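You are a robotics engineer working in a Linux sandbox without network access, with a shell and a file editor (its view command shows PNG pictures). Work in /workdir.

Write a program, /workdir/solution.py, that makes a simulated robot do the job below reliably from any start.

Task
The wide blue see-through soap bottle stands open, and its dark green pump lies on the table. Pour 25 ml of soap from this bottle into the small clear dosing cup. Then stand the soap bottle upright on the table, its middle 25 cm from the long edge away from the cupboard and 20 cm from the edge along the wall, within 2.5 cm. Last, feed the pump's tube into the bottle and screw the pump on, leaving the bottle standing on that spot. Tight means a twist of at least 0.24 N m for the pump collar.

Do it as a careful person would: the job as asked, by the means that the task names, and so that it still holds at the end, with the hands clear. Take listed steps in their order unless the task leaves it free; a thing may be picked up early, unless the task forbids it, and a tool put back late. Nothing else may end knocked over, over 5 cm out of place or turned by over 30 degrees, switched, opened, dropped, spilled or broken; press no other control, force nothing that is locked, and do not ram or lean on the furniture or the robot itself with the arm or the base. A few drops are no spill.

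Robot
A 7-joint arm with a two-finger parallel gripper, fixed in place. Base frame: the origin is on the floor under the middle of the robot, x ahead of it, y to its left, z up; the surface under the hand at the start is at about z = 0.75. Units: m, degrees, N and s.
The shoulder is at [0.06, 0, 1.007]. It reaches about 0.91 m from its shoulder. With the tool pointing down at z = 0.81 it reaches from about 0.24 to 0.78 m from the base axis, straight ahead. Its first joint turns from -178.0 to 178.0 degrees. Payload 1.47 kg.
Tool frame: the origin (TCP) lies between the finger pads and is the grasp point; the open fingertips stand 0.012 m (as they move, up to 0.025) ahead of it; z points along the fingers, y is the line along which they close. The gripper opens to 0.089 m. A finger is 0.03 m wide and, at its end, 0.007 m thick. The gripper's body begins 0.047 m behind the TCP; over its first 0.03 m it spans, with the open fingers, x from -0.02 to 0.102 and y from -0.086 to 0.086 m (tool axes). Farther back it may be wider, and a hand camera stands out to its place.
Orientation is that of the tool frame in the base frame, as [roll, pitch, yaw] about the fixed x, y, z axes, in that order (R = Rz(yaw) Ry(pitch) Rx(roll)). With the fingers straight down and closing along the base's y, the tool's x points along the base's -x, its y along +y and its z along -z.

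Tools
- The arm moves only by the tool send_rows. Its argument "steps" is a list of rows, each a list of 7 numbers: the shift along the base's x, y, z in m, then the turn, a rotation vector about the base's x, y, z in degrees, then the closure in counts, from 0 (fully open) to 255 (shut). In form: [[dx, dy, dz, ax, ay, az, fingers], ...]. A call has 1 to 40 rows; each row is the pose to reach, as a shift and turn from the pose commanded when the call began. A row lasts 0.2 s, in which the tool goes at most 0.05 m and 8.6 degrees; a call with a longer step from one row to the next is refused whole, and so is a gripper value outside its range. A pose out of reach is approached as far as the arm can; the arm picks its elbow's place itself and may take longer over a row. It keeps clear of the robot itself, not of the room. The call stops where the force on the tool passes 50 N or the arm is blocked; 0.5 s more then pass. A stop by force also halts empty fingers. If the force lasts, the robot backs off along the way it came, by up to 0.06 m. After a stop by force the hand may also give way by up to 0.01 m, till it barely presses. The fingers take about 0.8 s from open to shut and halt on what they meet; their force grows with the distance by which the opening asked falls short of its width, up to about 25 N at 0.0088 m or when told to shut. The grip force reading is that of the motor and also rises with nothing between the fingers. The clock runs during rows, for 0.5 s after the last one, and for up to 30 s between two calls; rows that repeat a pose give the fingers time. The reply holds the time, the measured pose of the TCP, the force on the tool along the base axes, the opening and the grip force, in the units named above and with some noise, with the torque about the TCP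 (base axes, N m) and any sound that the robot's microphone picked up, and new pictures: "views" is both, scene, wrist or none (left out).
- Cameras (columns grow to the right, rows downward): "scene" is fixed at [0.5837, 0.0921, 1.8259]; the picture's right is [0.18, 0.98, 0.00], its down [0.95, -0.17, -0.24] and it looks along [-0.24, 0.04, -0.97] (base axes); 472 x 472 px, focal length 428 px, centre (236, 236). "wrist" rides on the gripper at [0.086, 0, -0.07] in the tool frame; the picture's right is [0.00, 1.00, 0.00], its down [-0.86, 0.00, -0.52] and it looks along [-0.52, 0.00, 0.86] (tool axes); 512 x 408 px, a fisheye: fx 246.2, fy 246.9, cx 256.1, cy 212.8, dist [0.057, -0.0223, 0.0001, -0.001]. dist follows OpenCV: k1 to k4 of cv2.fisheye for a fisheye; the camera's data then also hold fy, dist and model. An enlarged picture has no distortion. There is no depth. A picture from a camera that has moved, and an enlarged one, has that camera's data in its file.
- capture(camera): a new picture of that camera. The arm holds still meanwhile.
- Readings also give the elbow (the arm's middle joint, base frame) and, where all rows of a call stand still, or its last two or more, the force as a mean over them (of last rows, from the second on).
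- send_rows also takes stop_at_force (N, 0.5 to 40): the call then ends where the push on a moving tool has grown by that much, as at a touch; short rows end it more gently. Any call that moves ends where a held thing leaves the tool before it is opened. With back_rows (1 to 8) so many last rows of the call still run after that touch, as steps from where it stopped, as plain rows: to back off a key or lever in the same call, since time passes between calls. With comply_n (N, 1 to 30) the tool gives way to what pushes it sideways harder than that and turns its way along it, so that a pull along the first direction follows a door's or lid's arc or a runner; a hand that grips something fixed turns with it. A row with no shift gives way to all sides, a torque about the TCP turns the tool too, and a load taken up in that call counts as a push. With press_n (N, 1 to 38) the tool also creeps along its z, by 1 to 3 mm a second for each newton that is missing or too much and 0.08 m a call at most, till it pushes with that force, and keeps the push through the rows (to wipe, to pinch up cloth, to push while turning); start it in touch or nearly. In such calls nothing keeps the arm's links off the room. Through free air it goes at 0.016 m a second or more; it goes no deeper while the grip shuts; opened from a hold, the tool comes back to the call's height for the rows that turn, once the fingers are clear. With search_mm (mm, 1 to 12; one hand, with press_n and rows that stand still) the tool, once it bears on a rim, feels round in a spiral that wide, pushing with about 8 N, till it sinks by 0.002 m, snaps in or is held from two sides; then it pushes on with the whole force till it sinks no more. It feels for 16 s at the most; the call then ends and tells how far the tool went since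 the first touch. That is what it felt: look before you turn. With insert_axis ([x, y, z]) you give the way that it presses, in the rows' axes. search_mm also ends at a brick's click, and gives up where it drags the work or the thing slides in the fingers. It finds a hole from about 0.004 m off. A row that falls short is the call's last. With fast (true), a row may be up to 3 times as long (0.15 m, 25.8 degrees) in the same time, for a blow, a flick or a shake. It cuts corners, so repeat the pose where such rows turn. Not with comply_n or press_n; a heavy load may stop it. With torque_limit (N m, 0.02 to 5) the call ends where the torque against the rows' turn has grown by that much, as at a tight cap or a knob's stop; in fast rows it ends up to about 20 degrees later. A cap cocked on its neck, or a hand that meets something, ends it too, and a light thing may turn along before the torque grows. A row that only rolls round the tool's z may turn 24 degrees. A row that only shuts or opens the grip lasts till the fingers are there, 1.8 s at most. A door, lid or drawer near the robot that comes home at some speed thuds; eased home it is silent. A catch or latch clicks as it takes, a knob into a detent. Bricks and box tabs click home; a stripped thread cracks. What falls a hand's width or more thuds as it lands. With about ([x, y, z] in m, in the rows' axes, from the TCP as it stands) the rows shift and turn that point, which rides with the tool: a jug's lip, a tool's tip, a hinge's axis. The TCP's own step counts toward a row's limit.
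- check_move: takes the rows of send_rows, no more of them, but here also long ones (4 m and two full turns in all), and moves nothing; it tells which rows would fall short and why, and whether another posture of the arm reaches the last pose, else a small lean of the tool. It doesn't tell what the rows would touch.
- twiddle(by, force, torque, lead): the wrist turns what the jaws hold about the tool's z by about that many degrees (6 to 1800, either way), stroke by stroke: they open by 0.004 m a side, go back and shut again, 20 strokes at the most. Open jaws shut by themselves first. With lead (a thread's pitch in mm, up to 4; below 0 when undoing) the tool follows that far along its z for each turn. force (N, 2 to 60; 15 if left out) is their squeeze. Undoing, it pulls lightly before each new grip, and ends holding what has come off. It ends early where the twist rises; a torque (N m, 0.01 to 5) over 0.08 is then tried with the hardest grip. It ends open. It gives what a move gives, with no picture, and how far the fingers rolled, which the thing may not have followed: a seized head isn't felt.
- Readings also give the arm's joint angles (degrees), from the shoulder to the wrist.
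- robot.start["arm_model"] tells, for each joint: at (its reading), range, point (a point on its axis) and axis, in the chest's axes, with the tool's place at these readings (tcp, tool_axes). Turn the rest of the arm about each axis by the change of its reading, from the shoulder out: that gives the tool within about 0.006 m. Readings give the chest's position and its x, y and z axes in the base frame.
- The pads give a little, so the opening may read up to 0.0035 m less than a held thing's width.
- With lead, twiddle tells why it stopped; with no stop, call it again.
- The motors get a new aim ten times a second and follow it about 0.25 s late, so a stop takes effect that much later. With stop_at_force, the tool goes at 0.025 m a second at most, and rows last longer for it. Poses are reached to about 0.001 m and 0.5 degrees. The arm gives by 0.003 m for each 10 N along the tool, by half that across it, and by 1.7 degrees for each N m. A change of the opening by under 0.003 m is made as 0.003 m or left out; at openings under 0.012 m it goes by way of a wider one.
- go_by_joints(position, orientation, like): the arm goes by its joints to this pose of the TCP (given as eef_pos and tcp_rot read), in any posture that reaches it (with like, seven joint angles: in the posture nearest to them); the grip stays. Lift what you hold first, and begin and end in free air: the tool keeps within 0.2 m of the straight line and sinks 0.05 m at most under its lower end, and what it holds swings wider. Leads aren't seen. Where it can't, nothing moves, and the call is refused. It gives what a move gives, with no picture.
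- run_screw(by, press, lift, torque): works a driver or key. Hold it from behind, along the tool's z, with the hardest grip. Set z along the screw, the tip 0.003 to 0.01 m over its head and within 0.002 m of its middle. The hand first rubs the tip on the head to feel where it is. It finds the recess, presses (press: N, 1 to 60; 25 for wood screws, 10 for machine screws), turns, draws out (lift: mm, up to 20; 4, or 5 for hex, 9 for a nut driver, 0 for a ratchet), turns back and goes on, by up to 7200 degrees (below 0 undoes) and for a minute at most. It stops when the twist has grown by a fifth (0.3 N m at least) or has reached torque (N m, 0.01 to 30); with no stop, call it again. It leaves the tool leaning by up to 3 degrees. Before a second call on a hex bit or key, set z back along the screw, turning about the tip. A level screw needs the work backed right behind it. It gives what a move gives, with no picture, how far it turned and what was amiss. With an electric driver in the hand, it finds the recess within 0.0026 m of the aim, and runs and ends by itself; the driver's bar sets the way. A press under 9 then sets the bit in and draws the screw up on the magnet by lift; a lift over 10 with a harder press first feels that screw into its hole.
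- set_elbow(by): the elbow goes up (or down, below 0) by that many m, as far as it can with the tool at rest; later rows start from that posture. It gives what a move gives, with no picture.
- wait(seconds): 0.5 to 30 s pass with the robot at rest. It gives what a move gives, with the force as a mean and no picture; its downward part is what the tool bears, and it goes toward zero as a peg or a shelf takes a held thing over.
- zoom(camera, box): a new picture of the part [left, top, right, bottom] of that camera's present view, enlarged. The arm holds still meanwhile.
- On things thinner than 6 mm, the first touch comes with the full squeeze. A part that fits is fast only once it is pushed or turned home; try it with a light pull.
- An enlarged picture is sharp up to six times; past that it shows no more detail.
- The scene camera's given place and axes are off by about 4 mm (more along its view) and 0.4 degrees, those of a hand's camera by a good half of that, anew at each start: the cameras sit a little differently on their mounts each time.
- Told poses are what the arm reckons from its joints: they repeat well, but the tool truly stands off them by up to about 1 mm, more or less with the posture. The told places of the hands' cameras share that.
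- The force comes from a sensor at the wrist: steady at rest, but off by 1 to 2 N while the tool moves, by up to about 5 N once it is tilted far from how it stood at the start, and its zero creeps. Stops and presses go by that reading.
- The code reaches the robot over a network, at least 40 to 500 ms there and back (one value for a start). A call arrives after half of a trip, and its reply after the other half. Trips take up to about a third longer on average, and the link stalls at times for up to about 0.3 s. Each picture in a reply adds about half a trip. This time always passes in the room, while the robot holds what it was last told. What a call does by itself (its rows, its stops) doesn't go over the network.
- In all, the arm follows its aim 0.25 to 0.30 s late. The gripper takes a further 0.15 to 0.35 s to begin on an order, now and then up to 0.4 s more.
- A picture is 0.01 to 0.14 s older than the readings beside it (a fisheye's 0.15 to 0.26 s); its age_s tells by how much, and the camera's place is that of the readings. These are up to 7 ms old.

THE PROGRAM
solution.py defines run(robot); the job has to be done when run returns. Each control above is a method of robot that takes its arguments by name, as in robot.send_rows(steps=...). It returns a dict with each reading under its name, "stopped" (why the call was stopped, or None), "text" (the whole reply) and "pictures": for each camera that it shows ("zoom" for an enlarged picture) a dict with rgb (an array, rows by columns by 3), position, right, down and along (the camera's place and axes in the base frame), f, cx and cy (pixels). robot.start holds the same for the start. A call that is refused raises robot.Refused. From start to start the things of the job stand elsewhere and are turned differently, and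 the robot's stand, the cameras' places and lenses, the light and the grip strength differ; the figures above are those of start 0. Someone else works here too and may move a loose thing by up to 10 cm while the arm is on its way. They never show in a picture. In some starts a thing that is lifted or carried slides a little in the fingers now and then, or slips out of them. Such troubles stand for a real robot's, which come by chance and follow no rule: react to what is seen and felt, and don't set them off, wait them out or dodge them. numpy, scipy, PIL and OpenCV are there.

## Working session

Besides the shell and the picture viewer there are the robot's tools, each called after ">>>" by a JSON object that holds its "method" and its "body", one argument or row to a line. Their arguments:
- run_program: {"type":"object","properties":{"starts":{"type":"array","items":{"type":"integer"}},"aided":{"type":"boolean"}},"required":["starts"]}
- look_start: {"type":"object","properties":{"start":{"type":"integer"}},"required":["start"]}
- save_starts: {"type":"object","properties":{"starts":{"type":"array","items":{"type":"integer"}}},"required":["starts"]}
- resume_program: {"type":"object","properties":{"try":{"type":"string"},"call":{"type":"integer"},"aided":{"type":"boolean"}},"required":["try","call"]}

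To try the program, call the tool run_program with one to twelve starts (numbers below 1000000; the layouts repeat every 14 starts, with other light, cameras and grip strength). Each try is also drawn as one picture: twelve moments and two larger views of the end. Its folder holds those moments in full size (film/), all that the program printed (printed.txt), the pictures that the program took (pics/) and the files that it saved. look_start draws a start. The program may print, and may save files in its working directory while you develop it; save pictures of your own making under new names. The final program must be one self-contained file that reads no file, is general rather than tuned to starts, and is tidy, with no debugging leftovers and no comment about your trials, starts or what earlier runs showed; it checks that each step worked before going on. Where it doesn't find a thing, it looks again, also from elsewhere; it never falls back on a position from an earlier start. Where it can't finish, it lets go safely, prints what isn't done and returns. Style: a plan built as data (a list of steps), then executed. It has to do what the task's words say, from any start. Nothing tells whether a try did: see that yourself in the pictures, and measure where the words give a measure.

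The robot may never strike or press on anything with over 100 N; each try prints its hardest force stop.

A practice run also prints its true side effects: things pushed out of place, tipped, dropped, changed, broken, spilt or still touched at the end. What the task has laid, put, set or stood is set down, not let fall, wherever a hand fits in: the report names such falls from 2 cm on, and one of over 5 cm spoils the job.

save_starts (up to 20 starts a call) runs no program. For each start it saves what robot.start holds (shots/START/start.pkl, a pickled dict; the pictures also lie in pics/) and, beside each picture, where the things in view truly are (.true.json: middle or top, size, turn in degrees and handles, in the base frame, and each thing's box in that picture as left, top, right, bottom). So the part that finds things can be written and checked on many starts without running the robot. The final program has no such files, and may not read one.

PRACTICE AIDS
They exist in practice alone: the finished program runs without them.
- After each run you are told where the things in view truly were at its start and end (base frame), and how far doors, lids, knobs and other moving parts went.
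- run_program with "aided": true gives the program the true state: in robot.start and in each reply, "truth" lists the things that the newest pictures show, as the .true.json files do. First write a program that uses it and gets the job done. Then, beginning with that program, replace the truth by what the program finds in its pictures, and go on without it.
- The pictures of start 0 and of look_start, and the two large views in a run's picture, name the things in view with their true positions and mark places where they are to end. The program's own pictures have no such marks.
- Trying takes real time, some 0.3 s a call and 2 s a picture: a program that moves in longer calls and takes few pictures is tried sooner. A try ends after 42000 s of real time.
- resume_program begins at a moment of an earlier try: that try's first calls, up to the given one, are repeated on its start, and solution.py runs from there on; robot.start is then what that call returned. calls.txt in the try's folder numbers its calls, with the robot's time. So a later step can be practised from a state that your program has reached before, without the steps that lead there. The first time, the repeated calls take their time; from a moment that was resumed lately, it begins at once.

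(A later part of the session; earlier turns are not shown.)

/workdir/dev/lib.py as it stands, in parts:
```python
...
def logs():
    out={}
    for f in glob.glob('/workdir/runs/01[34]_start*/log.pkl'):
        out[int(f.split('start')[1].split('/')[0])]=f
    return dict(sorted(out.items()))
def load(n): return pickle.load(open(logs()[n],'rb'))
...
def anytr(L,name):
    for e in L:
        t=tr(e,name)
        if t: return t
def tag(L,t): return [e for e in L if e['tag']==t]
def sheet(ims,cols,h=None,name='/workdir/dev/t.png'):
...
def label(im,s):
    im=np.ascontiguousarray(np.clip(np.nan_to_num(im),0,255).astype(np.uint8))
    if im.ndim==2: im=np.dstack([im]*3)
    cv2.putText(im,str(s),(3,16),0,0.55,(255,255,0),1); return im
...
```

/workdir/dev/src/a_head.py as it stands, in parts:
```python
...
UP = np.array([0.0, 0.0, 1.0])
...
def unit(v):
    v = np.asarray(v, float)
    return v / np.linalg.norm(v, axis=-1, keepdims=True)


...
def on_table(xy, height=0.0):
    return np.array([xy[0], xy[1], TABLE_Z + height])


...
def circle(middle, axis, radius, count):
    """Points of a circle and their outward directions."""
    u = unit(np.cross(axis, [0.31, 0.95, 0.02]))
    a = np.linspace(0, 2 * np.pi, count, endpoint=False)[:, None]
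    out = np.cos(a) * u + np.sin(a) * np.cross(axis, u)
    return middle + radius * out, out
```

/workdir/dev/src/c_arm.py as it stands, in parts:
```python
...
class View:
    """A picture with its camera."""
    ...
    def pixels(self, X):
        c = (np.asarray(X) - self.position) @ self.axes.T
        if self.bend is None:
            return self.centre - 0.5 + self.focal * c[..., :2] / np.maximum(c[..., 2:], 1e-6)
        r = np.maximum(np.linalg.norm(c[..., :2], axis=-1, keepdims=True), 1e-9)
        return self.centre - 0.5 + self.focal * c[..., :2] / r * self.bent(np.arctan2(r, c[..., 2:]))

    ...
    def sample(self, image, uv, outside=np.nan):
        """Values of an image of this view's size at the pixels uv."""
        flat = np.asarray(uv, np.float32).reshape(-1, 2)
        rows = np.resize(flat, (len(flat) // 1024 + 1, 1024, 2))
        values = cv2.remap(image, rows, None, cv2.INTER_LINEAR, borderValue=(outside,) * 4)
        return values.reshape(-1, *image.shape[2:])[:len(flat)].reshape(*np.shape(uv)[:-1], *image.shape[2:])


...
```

View /workdir/dev/t.png

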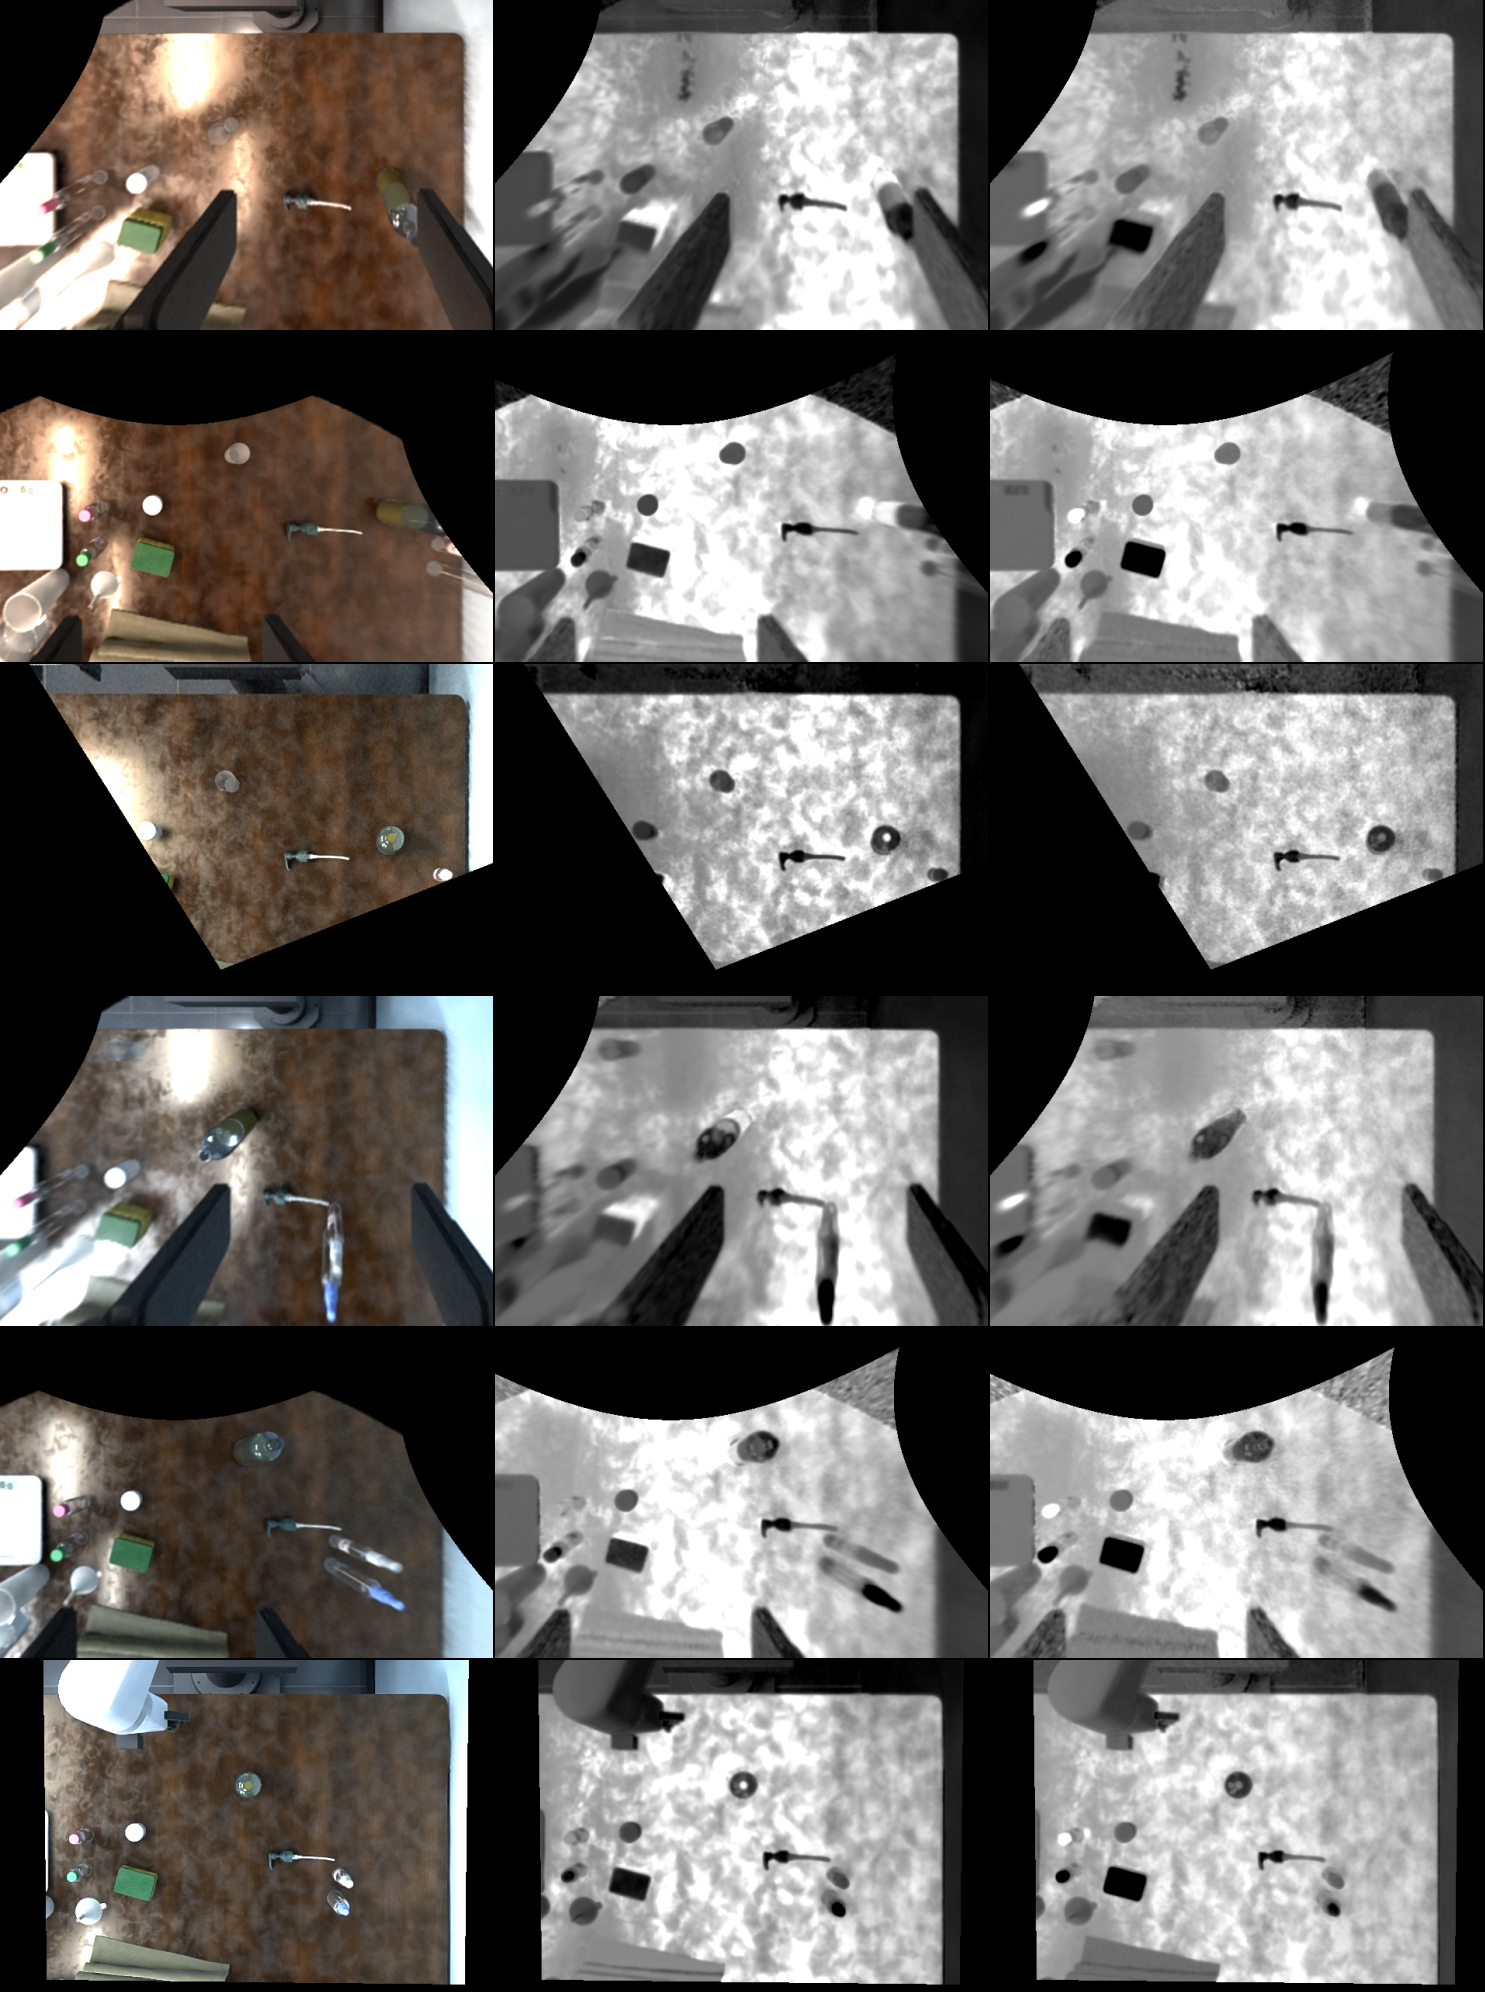

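```bash
cd /workdir; cat > dev/src/d1_fit.py <<'EOF'


# ---------------------------------------------------------------- fitting outlines to pictures

class Shape:
    """A turned shape: profiles of (place on the axis, radius) that give its sides, and sharp rings."""

    def __init__(self, profiles, rings, clear=True, spacing=0.003):
        sides = []
        for profile in profiles:
            for (s0, r0), (s1, r1) in zip(profile, profile[1:]):
                count = math.ceil(math.hypot(s1 - s0, r1 - r0) / spacing)
                sides += [(s0 + (s1 - s0) * t, r0 + (r1 - r0) * t, (r0 - r1) / (s1 - s0), hand)
                          for t in (np.arange(count) + 0.5) / count for hand in (-1, 1)]
        round_ = [(s, r, a) for s, r in rings for a in np.linspace(-np.pi, np.pi, math.ceil(6.3 * r / spacing) + 8, endpoint=False)]
        self.sides, self.rings, self.clear = np.reshape(sides, (-1, 4)).T, np.reshape(round_, (-1, 3)).T, clear

    def outline(self, base, axis, eye):
        """Points of the outline seen from `eye`, the directions across it, and which of them show."""
        base, axis = np.broadcast_arrays(np.atleast_2d(base)[:, None], np.atleast_2d(axis)[:, None])
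        height = ((eye - base) * axis).sum(axis=-1)
        toward = eye - base - height[..., None] * axis
        away = np.linalg.norm(toward, axis=-1) + 1e-9
        toward = toward / away[..., None]

        def points(s, r, angle):
            out = np.cos(angle)[..., None] * toward + np.sin(angle)[..., None] * np.cross(axis, toward)
            return base + s[:, None] * axis + r[:, None] * out, out

        s, r, slope, hand = self.sides
        cosine = (r + slope * (s - height)) / away
        side_points, out = points(s, r, hand * np.arccos(np.clip(cosine, -1, 1)))
        side_across = unit(out + slope[:, None] * axis)
        s, r, angle = self.rings
        ring_points, out = points(s, r, angle)
        ring_across = unit(np.cross(ring_points - eye, np.cross(axis, out)))
        shows = np.hstack([np.abs(cosine) < 1, (np.cos(angle) > r / away) | self.clear])
        return np.hstack([side_points, ring_points]), np.hstack([side_across, ring_across]), shows


class Edges:
    """The edges of a picture, with their direction as a doubled angle."""

    def __init__(self, view):
        self.view = view
        smooth = cv2.GaussianBlur(np.log(view.rgb + 15), (0, 0), 0.9)
        gx, gy = cv2.Sobel(smooth, -1, 1, 0), cv2.Sobel(smooth, -1, 0, 1)
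        strength = (gx * gx + gy * gy).sum(axis=2)
        level = strength / 2 + cv2.GaussianBlur(strength, (0, 0), 1.5) / 2 + 8 * np.median(strength)
        self.field = np.dstack([(gx * gx - gy * gy).sum(axis=2), 2 * (gx * gy).sum(axis=2)]) / level[..., None]

    def support(self, field, points, across, shows):
        """How well each point of an outline lies along an edge, from -1 to 1."""
        uv = self.view.pixels(points)
        du, dv = np.moveaxis(unit(self.view.pixels(points + 1e-4 * across) - uv + 1e-12), -1, 0)
        edge = self.view.sample(field, uv, 0.0)
        return (edge[..., 0] * (du * du - dv * dv) + 2 * edge[..., 1] * du * dv) * shows

    def fit(self, outline, guess, reach, pixel):
        """The numbers within `reach` of `guess` whose outline lies best on the edges, and how well.

        `outline` takes rows of numbers; `pixel` is how many pixels the outline may be off at first.
        """
        random = np.random.default_rng(0)
        guess, reach = np.array(guess, float), np.array(reach, float)
        rows = guess + reach * random.uniform(-1, 1, (1500, len(guess)))
        for blur in np.geomspace(max(pixel / 10, 2.0), 0.6, 9):
            field = cv2.GaussianBlur(self.field, (0, 0), blur)
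            points, across, shows = outline(rows)
            scores = self.support(field, points, across, shows).sum(axis=1) / np.maximum(shows.sum(axis=1), 1)
            best = rows[np.argsort(-scores)[:24]]
            spread = (best[random.integers(24, size=300)] - best[random.integers(24, size=300)]) * random.uniform(0.1, 0.9, (300, 1))
            jitter = random.normal(0, 1, spread.shape) * reach * blur / pixel / 3
            rows = np.vstack([best, np.clip(best[random.integers(12, size=300)] + spread + jitter, guess - reach, guess + reach)])
        return best[0], float(scores.max())
EOF
cat >> dev/lib.py <<'EOF'
def draw(view,out,scale=1,im=None,col=(255,0,0)):
    if im is None: im=cv2.resize(np.clip(view.rgb,0,255).astype(np.uint8),None,fx=scale,fy=scale,interpolation=cv2.INTER_CUBIC)
    P,_,ok=out
    for u,v in (view.pixels(P[0][ok[0]])+0.5)*scale-0.5:
        if abs(u)<5000 and abs(v)<5000: cv2.circle(im,(int(round(u*4)),int(round(v*4))),5,col,-1,cv2.LINE_AA,2)
    return im
EOF
cat > dev/v3.py <<'EOF'
exec(open('/workdir/dev/lib.py').read())
CUP=Shape([[(0.001,0.018),(0.047,0.024)]],[(0.048,0.0245),(0.001,0.018)])
ims=[]
for n in list(logs())[:6]:
    L=load(n)
    for t in ('farcup:zoom','cup:zoom'):
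        e=tag(L,t)[0]; v=View(e['pic']); E=Edges(v); c=np.array(anytr(L,'dosing cup')['centre']); b=on_table(c)
        t0=time.time()
        px=v.focal[0]/np.linalg.norm(b-v.position)
        x,s=E.fit(lambda r:CUP.outline(r,UP,v.position),b+[0.005,-0.008,0],[0.02,0.02,0.004],0.02*px)
        print(n,t,(x-b)*1000,round(s,2),round(time.time()-t0,2),round(px/1000,2))
        ims.append(label(draw(v,CUP.outline(x,UP,v.position)),n))
        if n<2: ims.append(128+127*np.dstack([E.field,np.linalg.norm(E.field,axis=2)]))
print(anytr(L,'dosing cup'))
sheet(ims,4,480)
EOF
python3 dev/v3.py
```

```text
0 farcup:zoom [-3.4352  0.2412  2.3104] 0.96 0.14 2.96
0 cup:zoom [0.6874 3.7934 2.3153] 0.96 0.14 3.78
1 farcup:zoom [ 1.67   -0.6273  1.3772] 0.77 0.13 2.9
1 cup:zoom [ 1.0244 -0.2782 -3.3991] 0.98 0.14 3.74
2 farcup:zoom [-0.6221 -1.472   1.2711] 0.8 0.14 2.82
2 cup:zoom [ 2.0848 -2.758  -4.    ] 0.79 0.15 3.79
3 farcup:zoom [-1.3014 -6.3436  2.1614] 0.82 0.13 1.61
3 cup:zoom [ 0.2746 -1.6662 -2.6296] 1.03 0.14 3.74
4 farcup:zoom [ 1.2273 -2.0427  3.9948] 0.7 0.15 3.11
4 cup:zoom [-1.0792 -3.2135  3.6563] 0.89 0.15 3.8
6 farcup:zoom [-5.3716  1.2299  0.111 ] 0.79 0.14 2.52
6 cup:zoom [-3.7719  2.3351 -1.5877] 0.97 0.16 3.76
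{'name': 'dosing cup', 'centre': [0.506, 0.082, 0.774], 'size': [0.049, 0.049, 0.048], 'yaw': 87.0, 'tilt': 0, 'foot_top_z': [0.75, 0.798]}
```

View /workdir/dev/t.png

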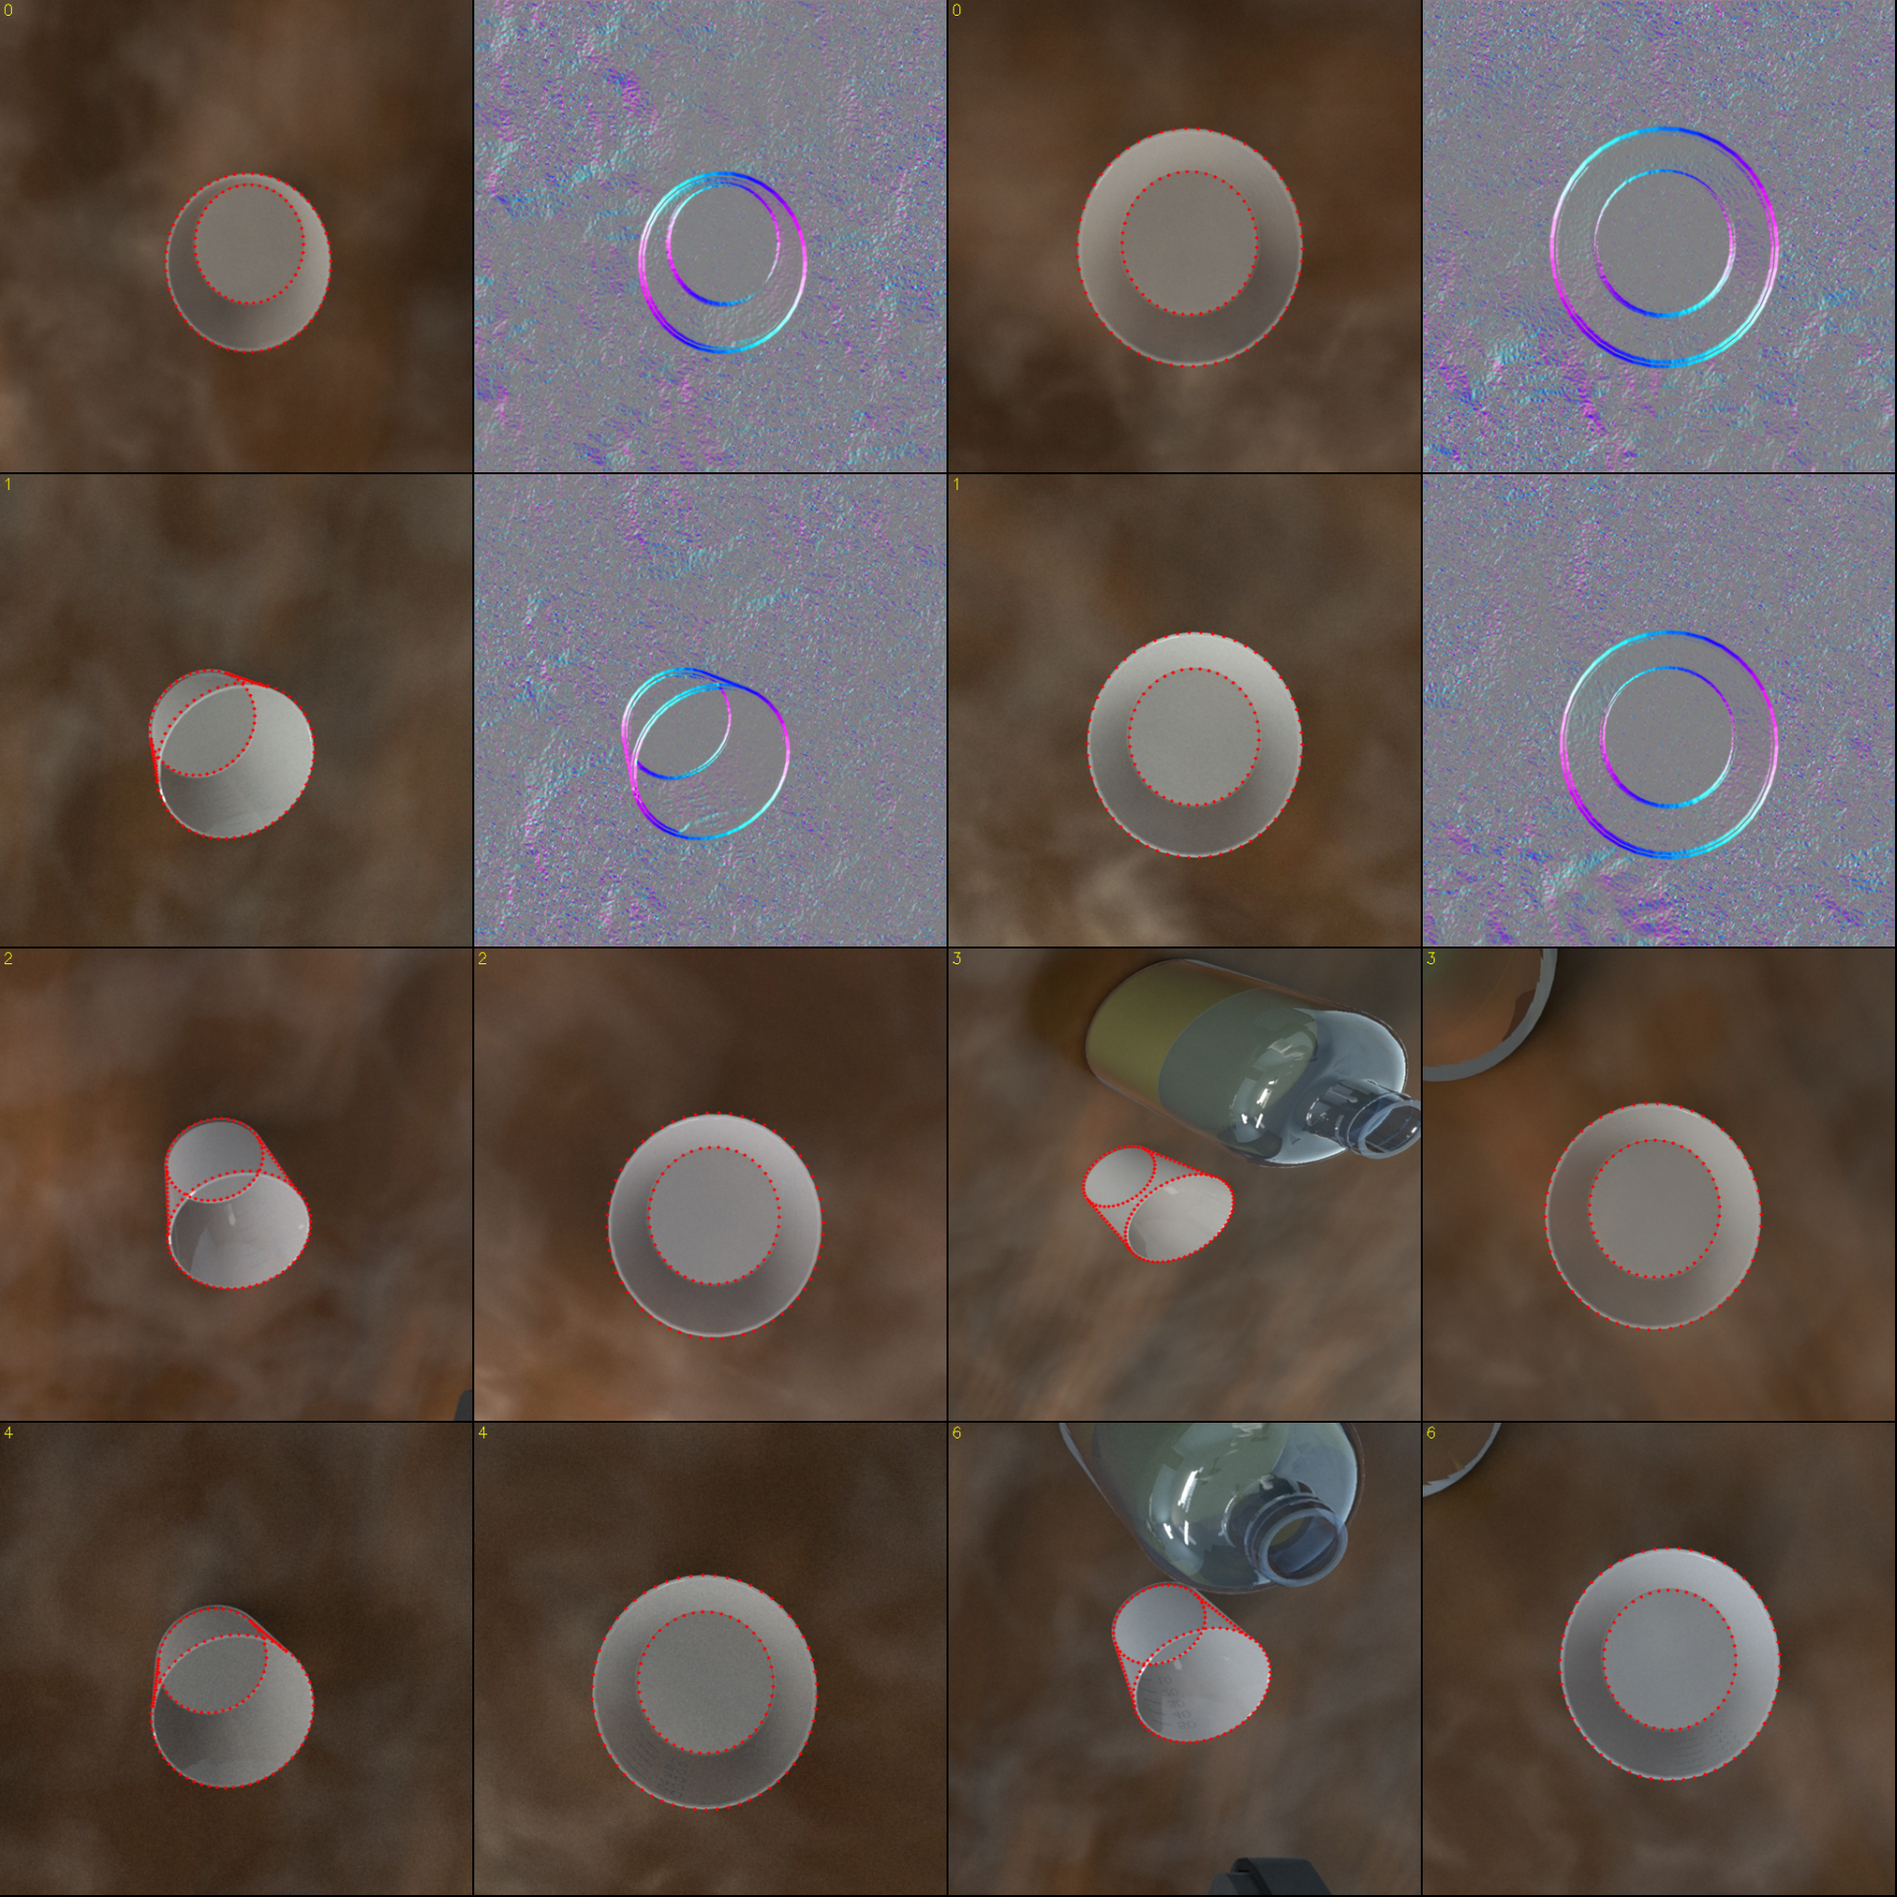

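```bash
cd /workdir; cat > dev/v4.py <<'EOF'
exec(open('/workdir/dev/lib.py').read())
B=Shape([[(0.002,0.031),(0.006,0.0325),(0.088,0.0325),(0.096,0.031),(0.103,0.026),(0.108,0.018),(0.110,0.012)],[(0.112,0.0115),(0.133,0.0115)]],[(0.134,0.0115),(0.134,0.0097)])
ims=[]
for n in (0,2,3,6):
    L=load(n)
    for t in ('farbottle:zoom','hover:zoom','at:zoom'):
        e=tag(L,t)[0]; v=View(e['pic']); E=Edges(v); c=np.array(anytr(L,'soap pump bottle')['centre']); b=on_table(c)
        px=v.focal[0]/np.linalg.norm(b+0.1*UP-v.position)
        x,s=E.fit(lambda r:B.outline(r,UP,v.position),b,[0.01,0.01,0.008],0.01*px)
        print(n,t,(x-b)*1000,round(s,2),round(px/1000,2))
        ims.append(label(draw(v,B.outline(x,UP,v.position)),n))
sheet(ims,4,500)
EOF
python3 dev/v4.py
```

```text
0 farbottle:zoom [-2.3713 -0.4572  1.7117] 0.74 1.98
0 hover:zoom [0.6315 0.7963 4.0332] 0.78 3.2
0 at:zoom [0.9812 1.8277 0.1261] 0.68 4.4
2 farbottle:zoom [ 6.403   1.7531 -6.5867] 0.65 2.06
2 hover:zoom [ 0.6361  1.8933 -6.4799] 0.84 3.19
2 at:zoom [ 0.2262  2.8656 -8.    ] 0.57 4.35
3 farbottle:zoom [ 2.6219  2.1287 -6.495 ] 0.67 1.56
3 hover:zoom [ 1.3668  1.6523 -1.5755] 0.71 3.22
3 at:zoom [ 2.2451  0.7967 -2.186 ] 0.68 4.3
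6 farbottle:zoom [-4.2358  2.2344 -0.975 ] 0.74 2.52
6 hover:zoom [0.9206 2.5553 1.3486] 0.81 3.18
6 at:zoom [ 1.045   3.4766 -2.8165] 0.74 4.39
```

View /workdir/dev/t.png

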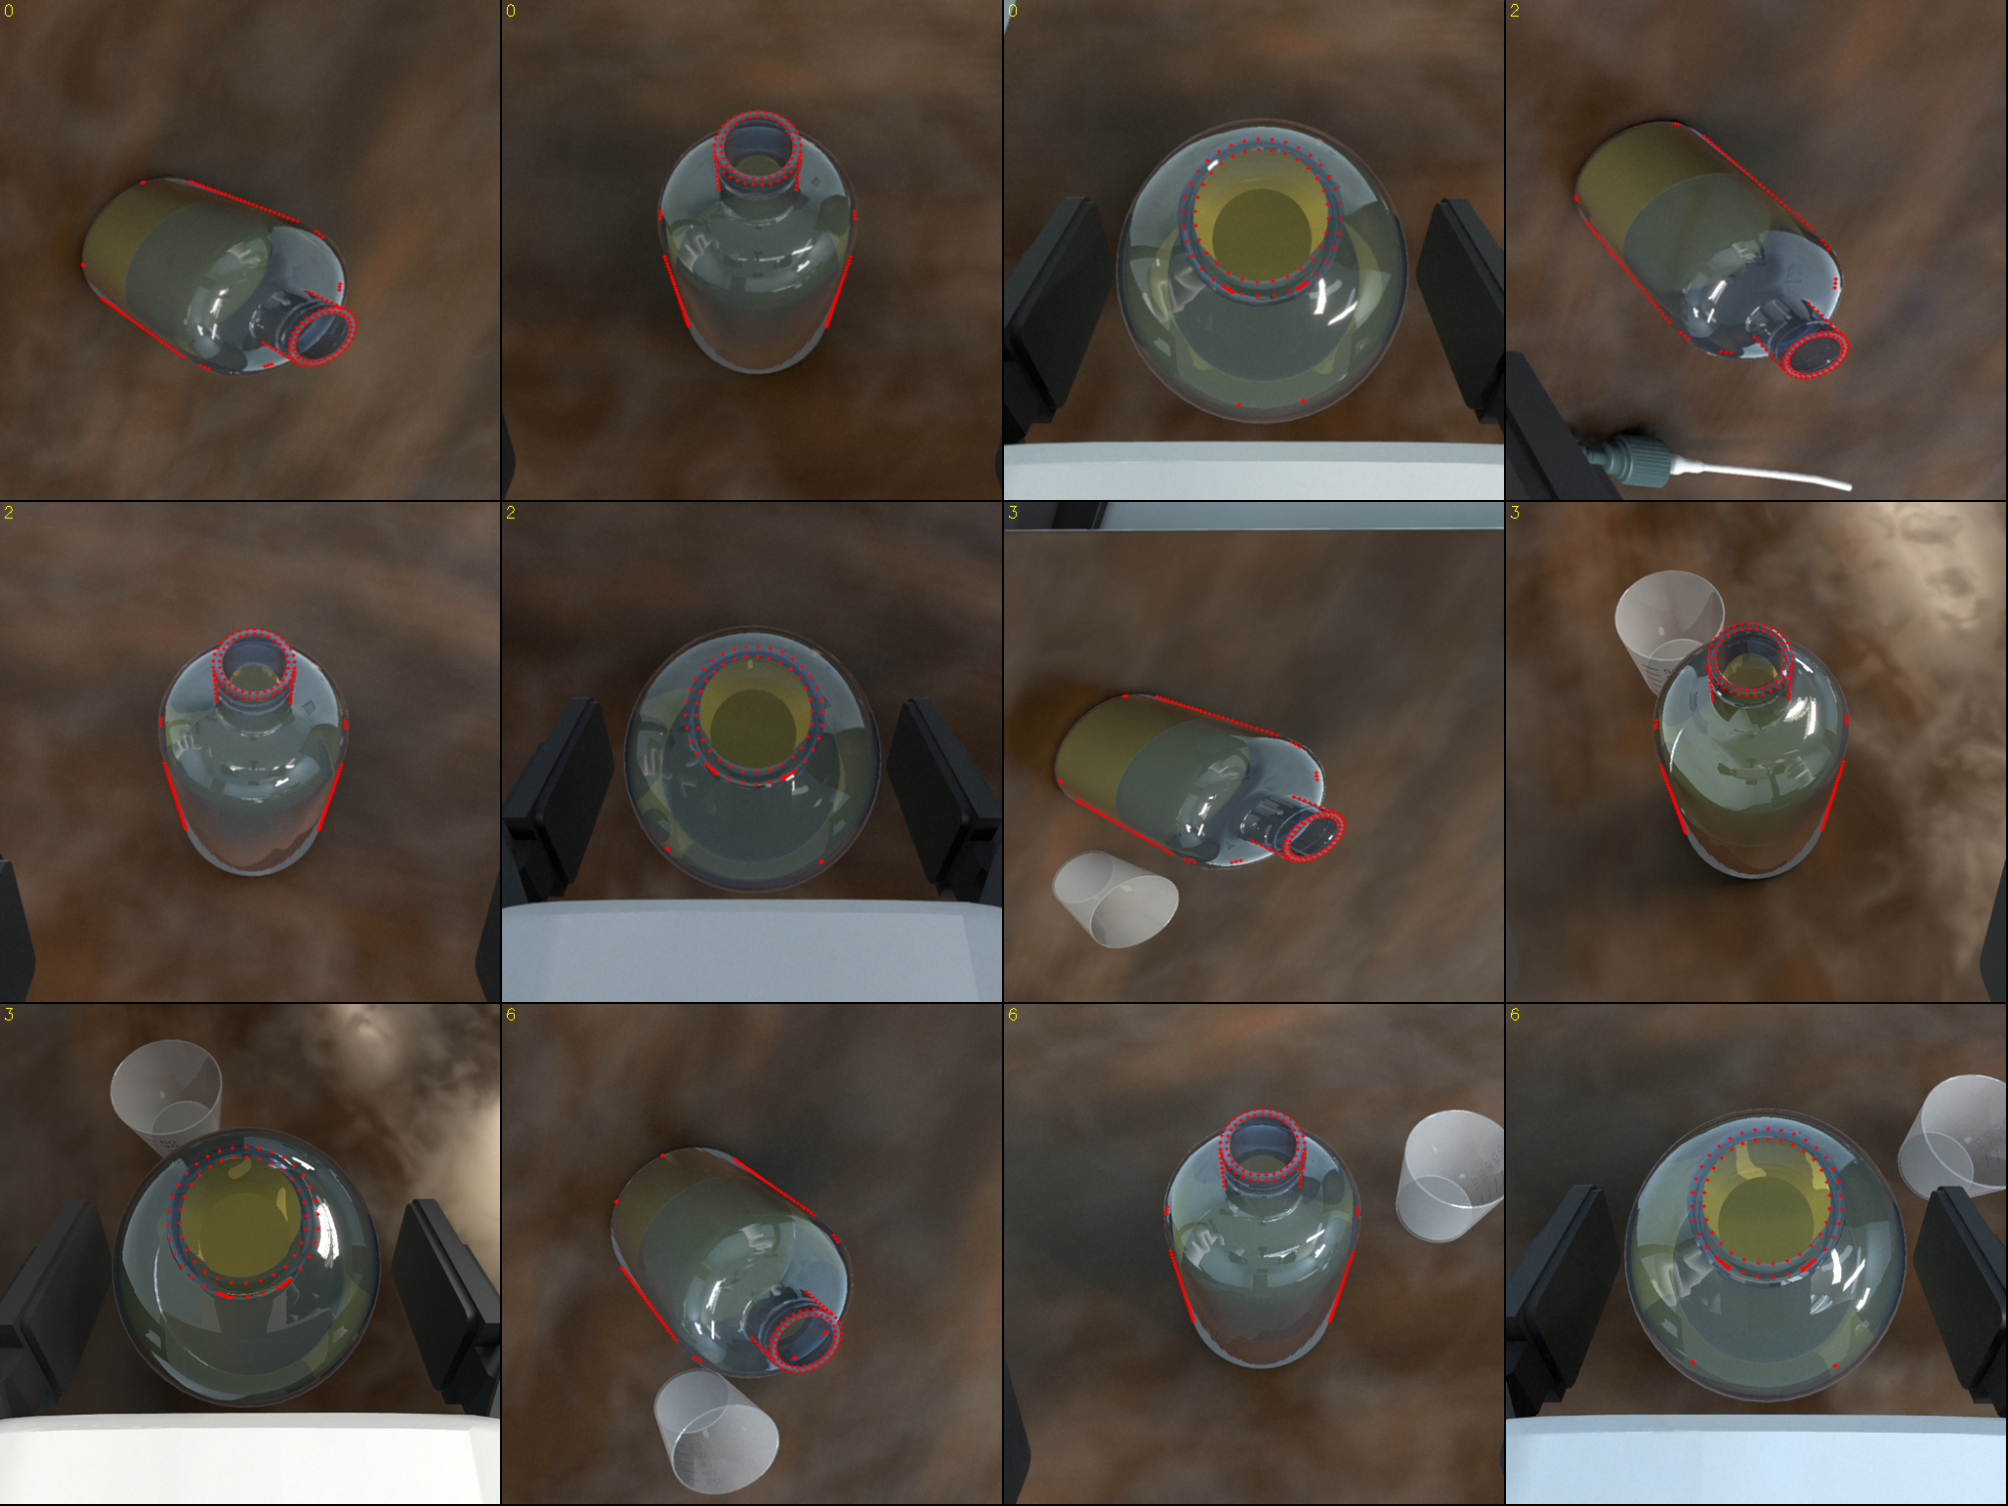

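```bash
cd /workdir; python3 - <<'EOF'
s=open('dev/src/d1_fit.py').read()
a=s.index('class Shape'); b=s.index('class Edges')
s=s[:a]+'''class Shape:
    """A turned shape. Its points are (place along the axis, radius), given in millimetres.

    `solids` are convex profiles; `rings` are circles that show all round, `bands` only in front.
    """

    def __init__(self, solids, rings=(), bands=(), spacing=3.0):
        sides = []
        circles = [(*ring, 1, 0, -1, 0) for ring in rings] + [(*band, 0, 1, 0, 0) for band in bands]
        for profile in map(np.array, solids):
            steps = np.diff(profile, axis=0)
            normals = unit(steps[:, ::-1] * [-1, 1])
            circles += np.hstack([profile[1:-1], normals[:-1], normals[1:]]).tolist()
            for first, step in zip(profile, steps):
                count = math.ceil(step[0] / spacing)
                sides += [(*(first + step * (i + 0.5) / count) / 1000, -step[1] / step[0], hand)
                          for i in range(count) for hand in (-1, 1)]
        self.sides = np.reshape(sides, (-1, 4)).T
        self.circles = np.reshape([(s / 1000, r / 1000, angle, *normals) for s, r, *normals in circles
                                   for angle in np.linspace(-np.pi, np.pi, int(6.3 * r / spacing) + 8, endpoint=False)], (-1, 7)).T

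    def outline(self, base, axis, eye):
        """Points of the outline seen from `eye`, the directions across it, and which of them show."""
        base, axis = np.broadcast_arrays(np.atleast_2d(base)[:, None], np.atleast_2d(axis)[:, None])
        height = ((eye - base) * axis).sum(axis=-1)
        toward = eye - base - height[..., None] * axis
        away = np.linalg.norm(toward, axis=-1) + 1e-9
        toward = toward / away[..., None]
        aside = np.cross(axis, toward)

        def around(angle):
            return np.cos(angle)[..., None] * toward + np.sin(angle)[..., None] * aside

        s, r, slope, hand = self.sides
        cosine = (r + slope * (s - height)) / away
        out = around(hand * np.arccos(np.clip(cosine, -1, 1)))
        sides = base + s[:, None] * axis + r[:, None] * out, out + slope[:, None] * axis, np.abs(cosine) < 1
        s, r, angle, *normals = self.circles
        points = base + s[:, None] * axis + r[:, None] * around(angle)
        before, after = (ns * (height - s) + nr * (away * np.cos(angle) - r) > 0 for ns, nr in (normals[:2], normals[2:]))
        circles = points, np.cross(points - eye, around(angle + np.pi / 2)), before != after
        return joined(sides, circles)


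def joined(*outlines):
    return tuple(np.concatenate(parts, axis=1) for parts in zip(*outlines))


'''+s[b:]
s=s.replace('''        uv = self.view.pixels(points)
        du, dv = np.moveaxis(unit(self.view.pixels(points + 1e-4 * across) - uv + 1e-12), -1, 0)
        edge = self.view.sample(field, uv, 0.0)
        return (edge[..., 0] * (du * du - dv * dv) + 2 * edge[..., 1] * du * dv) * shows
''','''        points, values = points[shows], np.zeros(shows.shape)
        uv = self.view.pixels(points)
        du, dv = unit(self.view.pixels(points + 1e-4 * unit(across[shows] + 1e-12)) - uv + 1e-12).T
        edge = self.view.sample(field, uv, 0.0)
        values[shows] = edge[:, 0] * (du * du - dv * dv) + 2 * edge[:, 1] * du * dv
        return values
''')
open('dev/src/d1_fit.py','w').write(s)
EOF
cat > dev/v4.py <<'EOF'
exec(open('/workdir/dev/lib.py').read())
def mk(p):
    R,s0,r1,s1,r2,s2,r3,fr,fs,ro,ri,H=p
    return Shape([[(0,0),(0,fr),(fs,R),(s0,R),(s1,r1),(s2,r2),(110,r3)]],[(H,ro),(H,ri)])
p=np.array([32.5,90,31.5,97,28,103,18,30,3,11.7,9.7,134.]); names='R,s0,r1,s1,r2,s2,r3,fr,fs,ro,ri,H'.split(',')
D=[]
for n in logs():
    L=load(n)
    for t in ('farbottle:zoom','hover:zoom','at:zoom'):
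        e=tag(L,t)[0]; v=View(e['pic']); c=np.array(anytr(L,'soap pump bottle')['centre']); b=on_table(c)
        E=Edges(v); D.append(dict(n=n,t=t,v=v,E=E,b=b,f=cv2.GaussianBlur(E.field,(0,0),0.7),px=v.focal[0]/np.linalg.norm(b+0.1*UP-v.position)))
def sc(B,d,x):
    o=B.outline(x,UP,d['v'].position); return d['E'].support(d['f'],*o).sum(1)/o[2].sum(1)
B=mk(p)
for d in D: d['x'],d['s']=d['E'].fit(lambda r:B.outline(r,UP,d['v'].position),d['b'],[0.012,0.012,0.012],0.012*d['px'])
rng=np.random.default_rng(0)
def total(p,move=False):
    B=mk(p); S=0
    for d in D:
        X=d['x']+off*unit(d['b']+0.1*UP-d['v'].position)+jit
        s=sc(B,d,X); S+=s.max()
        if move: d['x']=X[s.argmax()]; d['s']=s.max()
    return S/len(D)
for it in range(5):
    off=rng.normal(0,0.0006,(25,1)); jit=rng.normal(0,0.0001,(25,3)); off[0]=0; jit[0]=0
    for i in range(1,len(p)):
        st={'ro':.15,'ri':.15,'H':.3,'r1':.3}.get(names[i],0.5)
        c=[p+np.eye(len(p))[i]*st*k for k in (-2,-1,0,1,2)]
        c=[x for x in c if x[2]<=32.5]
        p=c[int(np.argmax([total(x) for x in c]))]; s=total(p,True)
    print(p,round(s,3),flush=True)
B=mk(p); ims=[]
for d in D:
    d['x'],d['s']=d['E'].fit(lambda r:B.outline(r,UP,d['v'].position),d['b'],[0.012,0.012,0.012],0.012*d['px'])
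    print(d['n'],d['t'],((d['x']-d['b'])*1000).round(1),round(d['s'],2))
    if d['n'] in (0,2,3,6): ims.append(label(draw(d['v'],B.outline(d['x'],UP,d['v'].position)),d['n']))
sheet(ims,4,500)
EOF
time python3 dev/v4.py
```

```text
[ 32.5  91.   31.5  97.   28.  103.   19.   30.5   3.5  11.4   9.4 134. ] 0.706
[ 32.5   92.    31.5   96.    27.5  103.5   19.    30.     4.5   11.4    9.25 133.7 ] 0.726
[ 32.5   93.    30.9   96.    27.5  103.5   19.    30.     5.    11.4    9.25 133.7 ] 0.739
[ 32.5   93.    30.9   96.    27.5  103.5   19.    29.5    5.5   11.4    9.25 133.7 ] 0.741
[ 32.5  93.   30.9  96.   27.5 103.5  19.   29.5   5.5  11.4   9.1 133.7] 0.743
0 farbottle:zoom [-2.5 -0.9  2.3] 0.83
0 hover:zoom [0.6 0.9 4.5] 0.89
0 at:zoom [0.8 0.7 4.4] 0.7
1 farbottle:zoom [ 3.2  0.5 -2.8] 0.76
1 hover:zoom [ 1.3  1.5 -2.7] 0.84
1 at:zoom [ 1.6  2.5 -3.8] 0.66
2 farbottle:zoom [ 5.1  0.1 -4.6] 0.76
2 hover:zoom [ 0.7  1.9 -6.2] 0.95
2 at:zoom [ 0.5  2.1 -7.1] 0.69
3 farbottle:zoom [ 1.2 -2.1 -2.3] 0.7
3 hover:zoom [ 1.4  1.6 -1.2] 0.76
3 at:zoom [2.6 0.9 0.9] 0.71
4 farbottle:zoom [ 1.  -2.4  4.5] 0.65
4 hover:zoom [-3.6 -3.6  1.3] 0.74
4 at:zoom [-3.6 -3.5  3. ] 0.52
6 farbottle:zoom [-4.2  2.2 -0.7] 0.82
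6 hover:zoom [0.9 2.6 1.5] 0.9
6 at:zoom [0.1 2.5 1.1] 0.74
7 farbottle:zoom [ 0.6  2.3 -4.5] 0.57
7 hover:zoom [-1.9  0.8  1.7] 0.86
7 at:zoom [-1.4  0.5  3.2] 0.84
8 farbottle:zoom [0.3 3.2 1.6] 0.81
8 hover:zoom [ 1.5  0.  -0.1] 0.88
8 at:zoom [ 2.  -0.5  0.7] 0.75
9 farbottle:zoom [ 4.3  3.9 -1.1] 0.63
9 hover:zoom [-0.6 -3.2 -0.4] 0.91
9 at:zoom [-1.2 -2.  -1.7] 0.79
10 farbottle:zoom [-0.9 -0.2  4.3] 0.66
10 hover:zoom [ 1.1 -1.7  3.8] 0.94
10 at:zoom [ 1.2 -2.1  4.5] 0.68
11 farbottle:zoom [-2.7 -6.   2.7] 0.84
11 hover:zoom [-3.5  1.3  2.9] 0.86
11 at:zoom [-3.3  1.3  2.8] 0.78
12 farbottle:zoom [ 1.2 -0.3  3.9] 0.8
12 hover:zoom [-0.6 -3.6  2.2] 0.89
12 at:zoom [-0.9 -3.3  2.6] 0.6
13 farbottle:zoom [ 0.2 -1.4  0. ] 0.6
13 hover:zoom [1.  0.2 0.4] 0.76
13 at:zoom [0.6 1.3 3.3] 0.69
real	0m55.703s
user	1m14.840s
sys	0m1.354s
```

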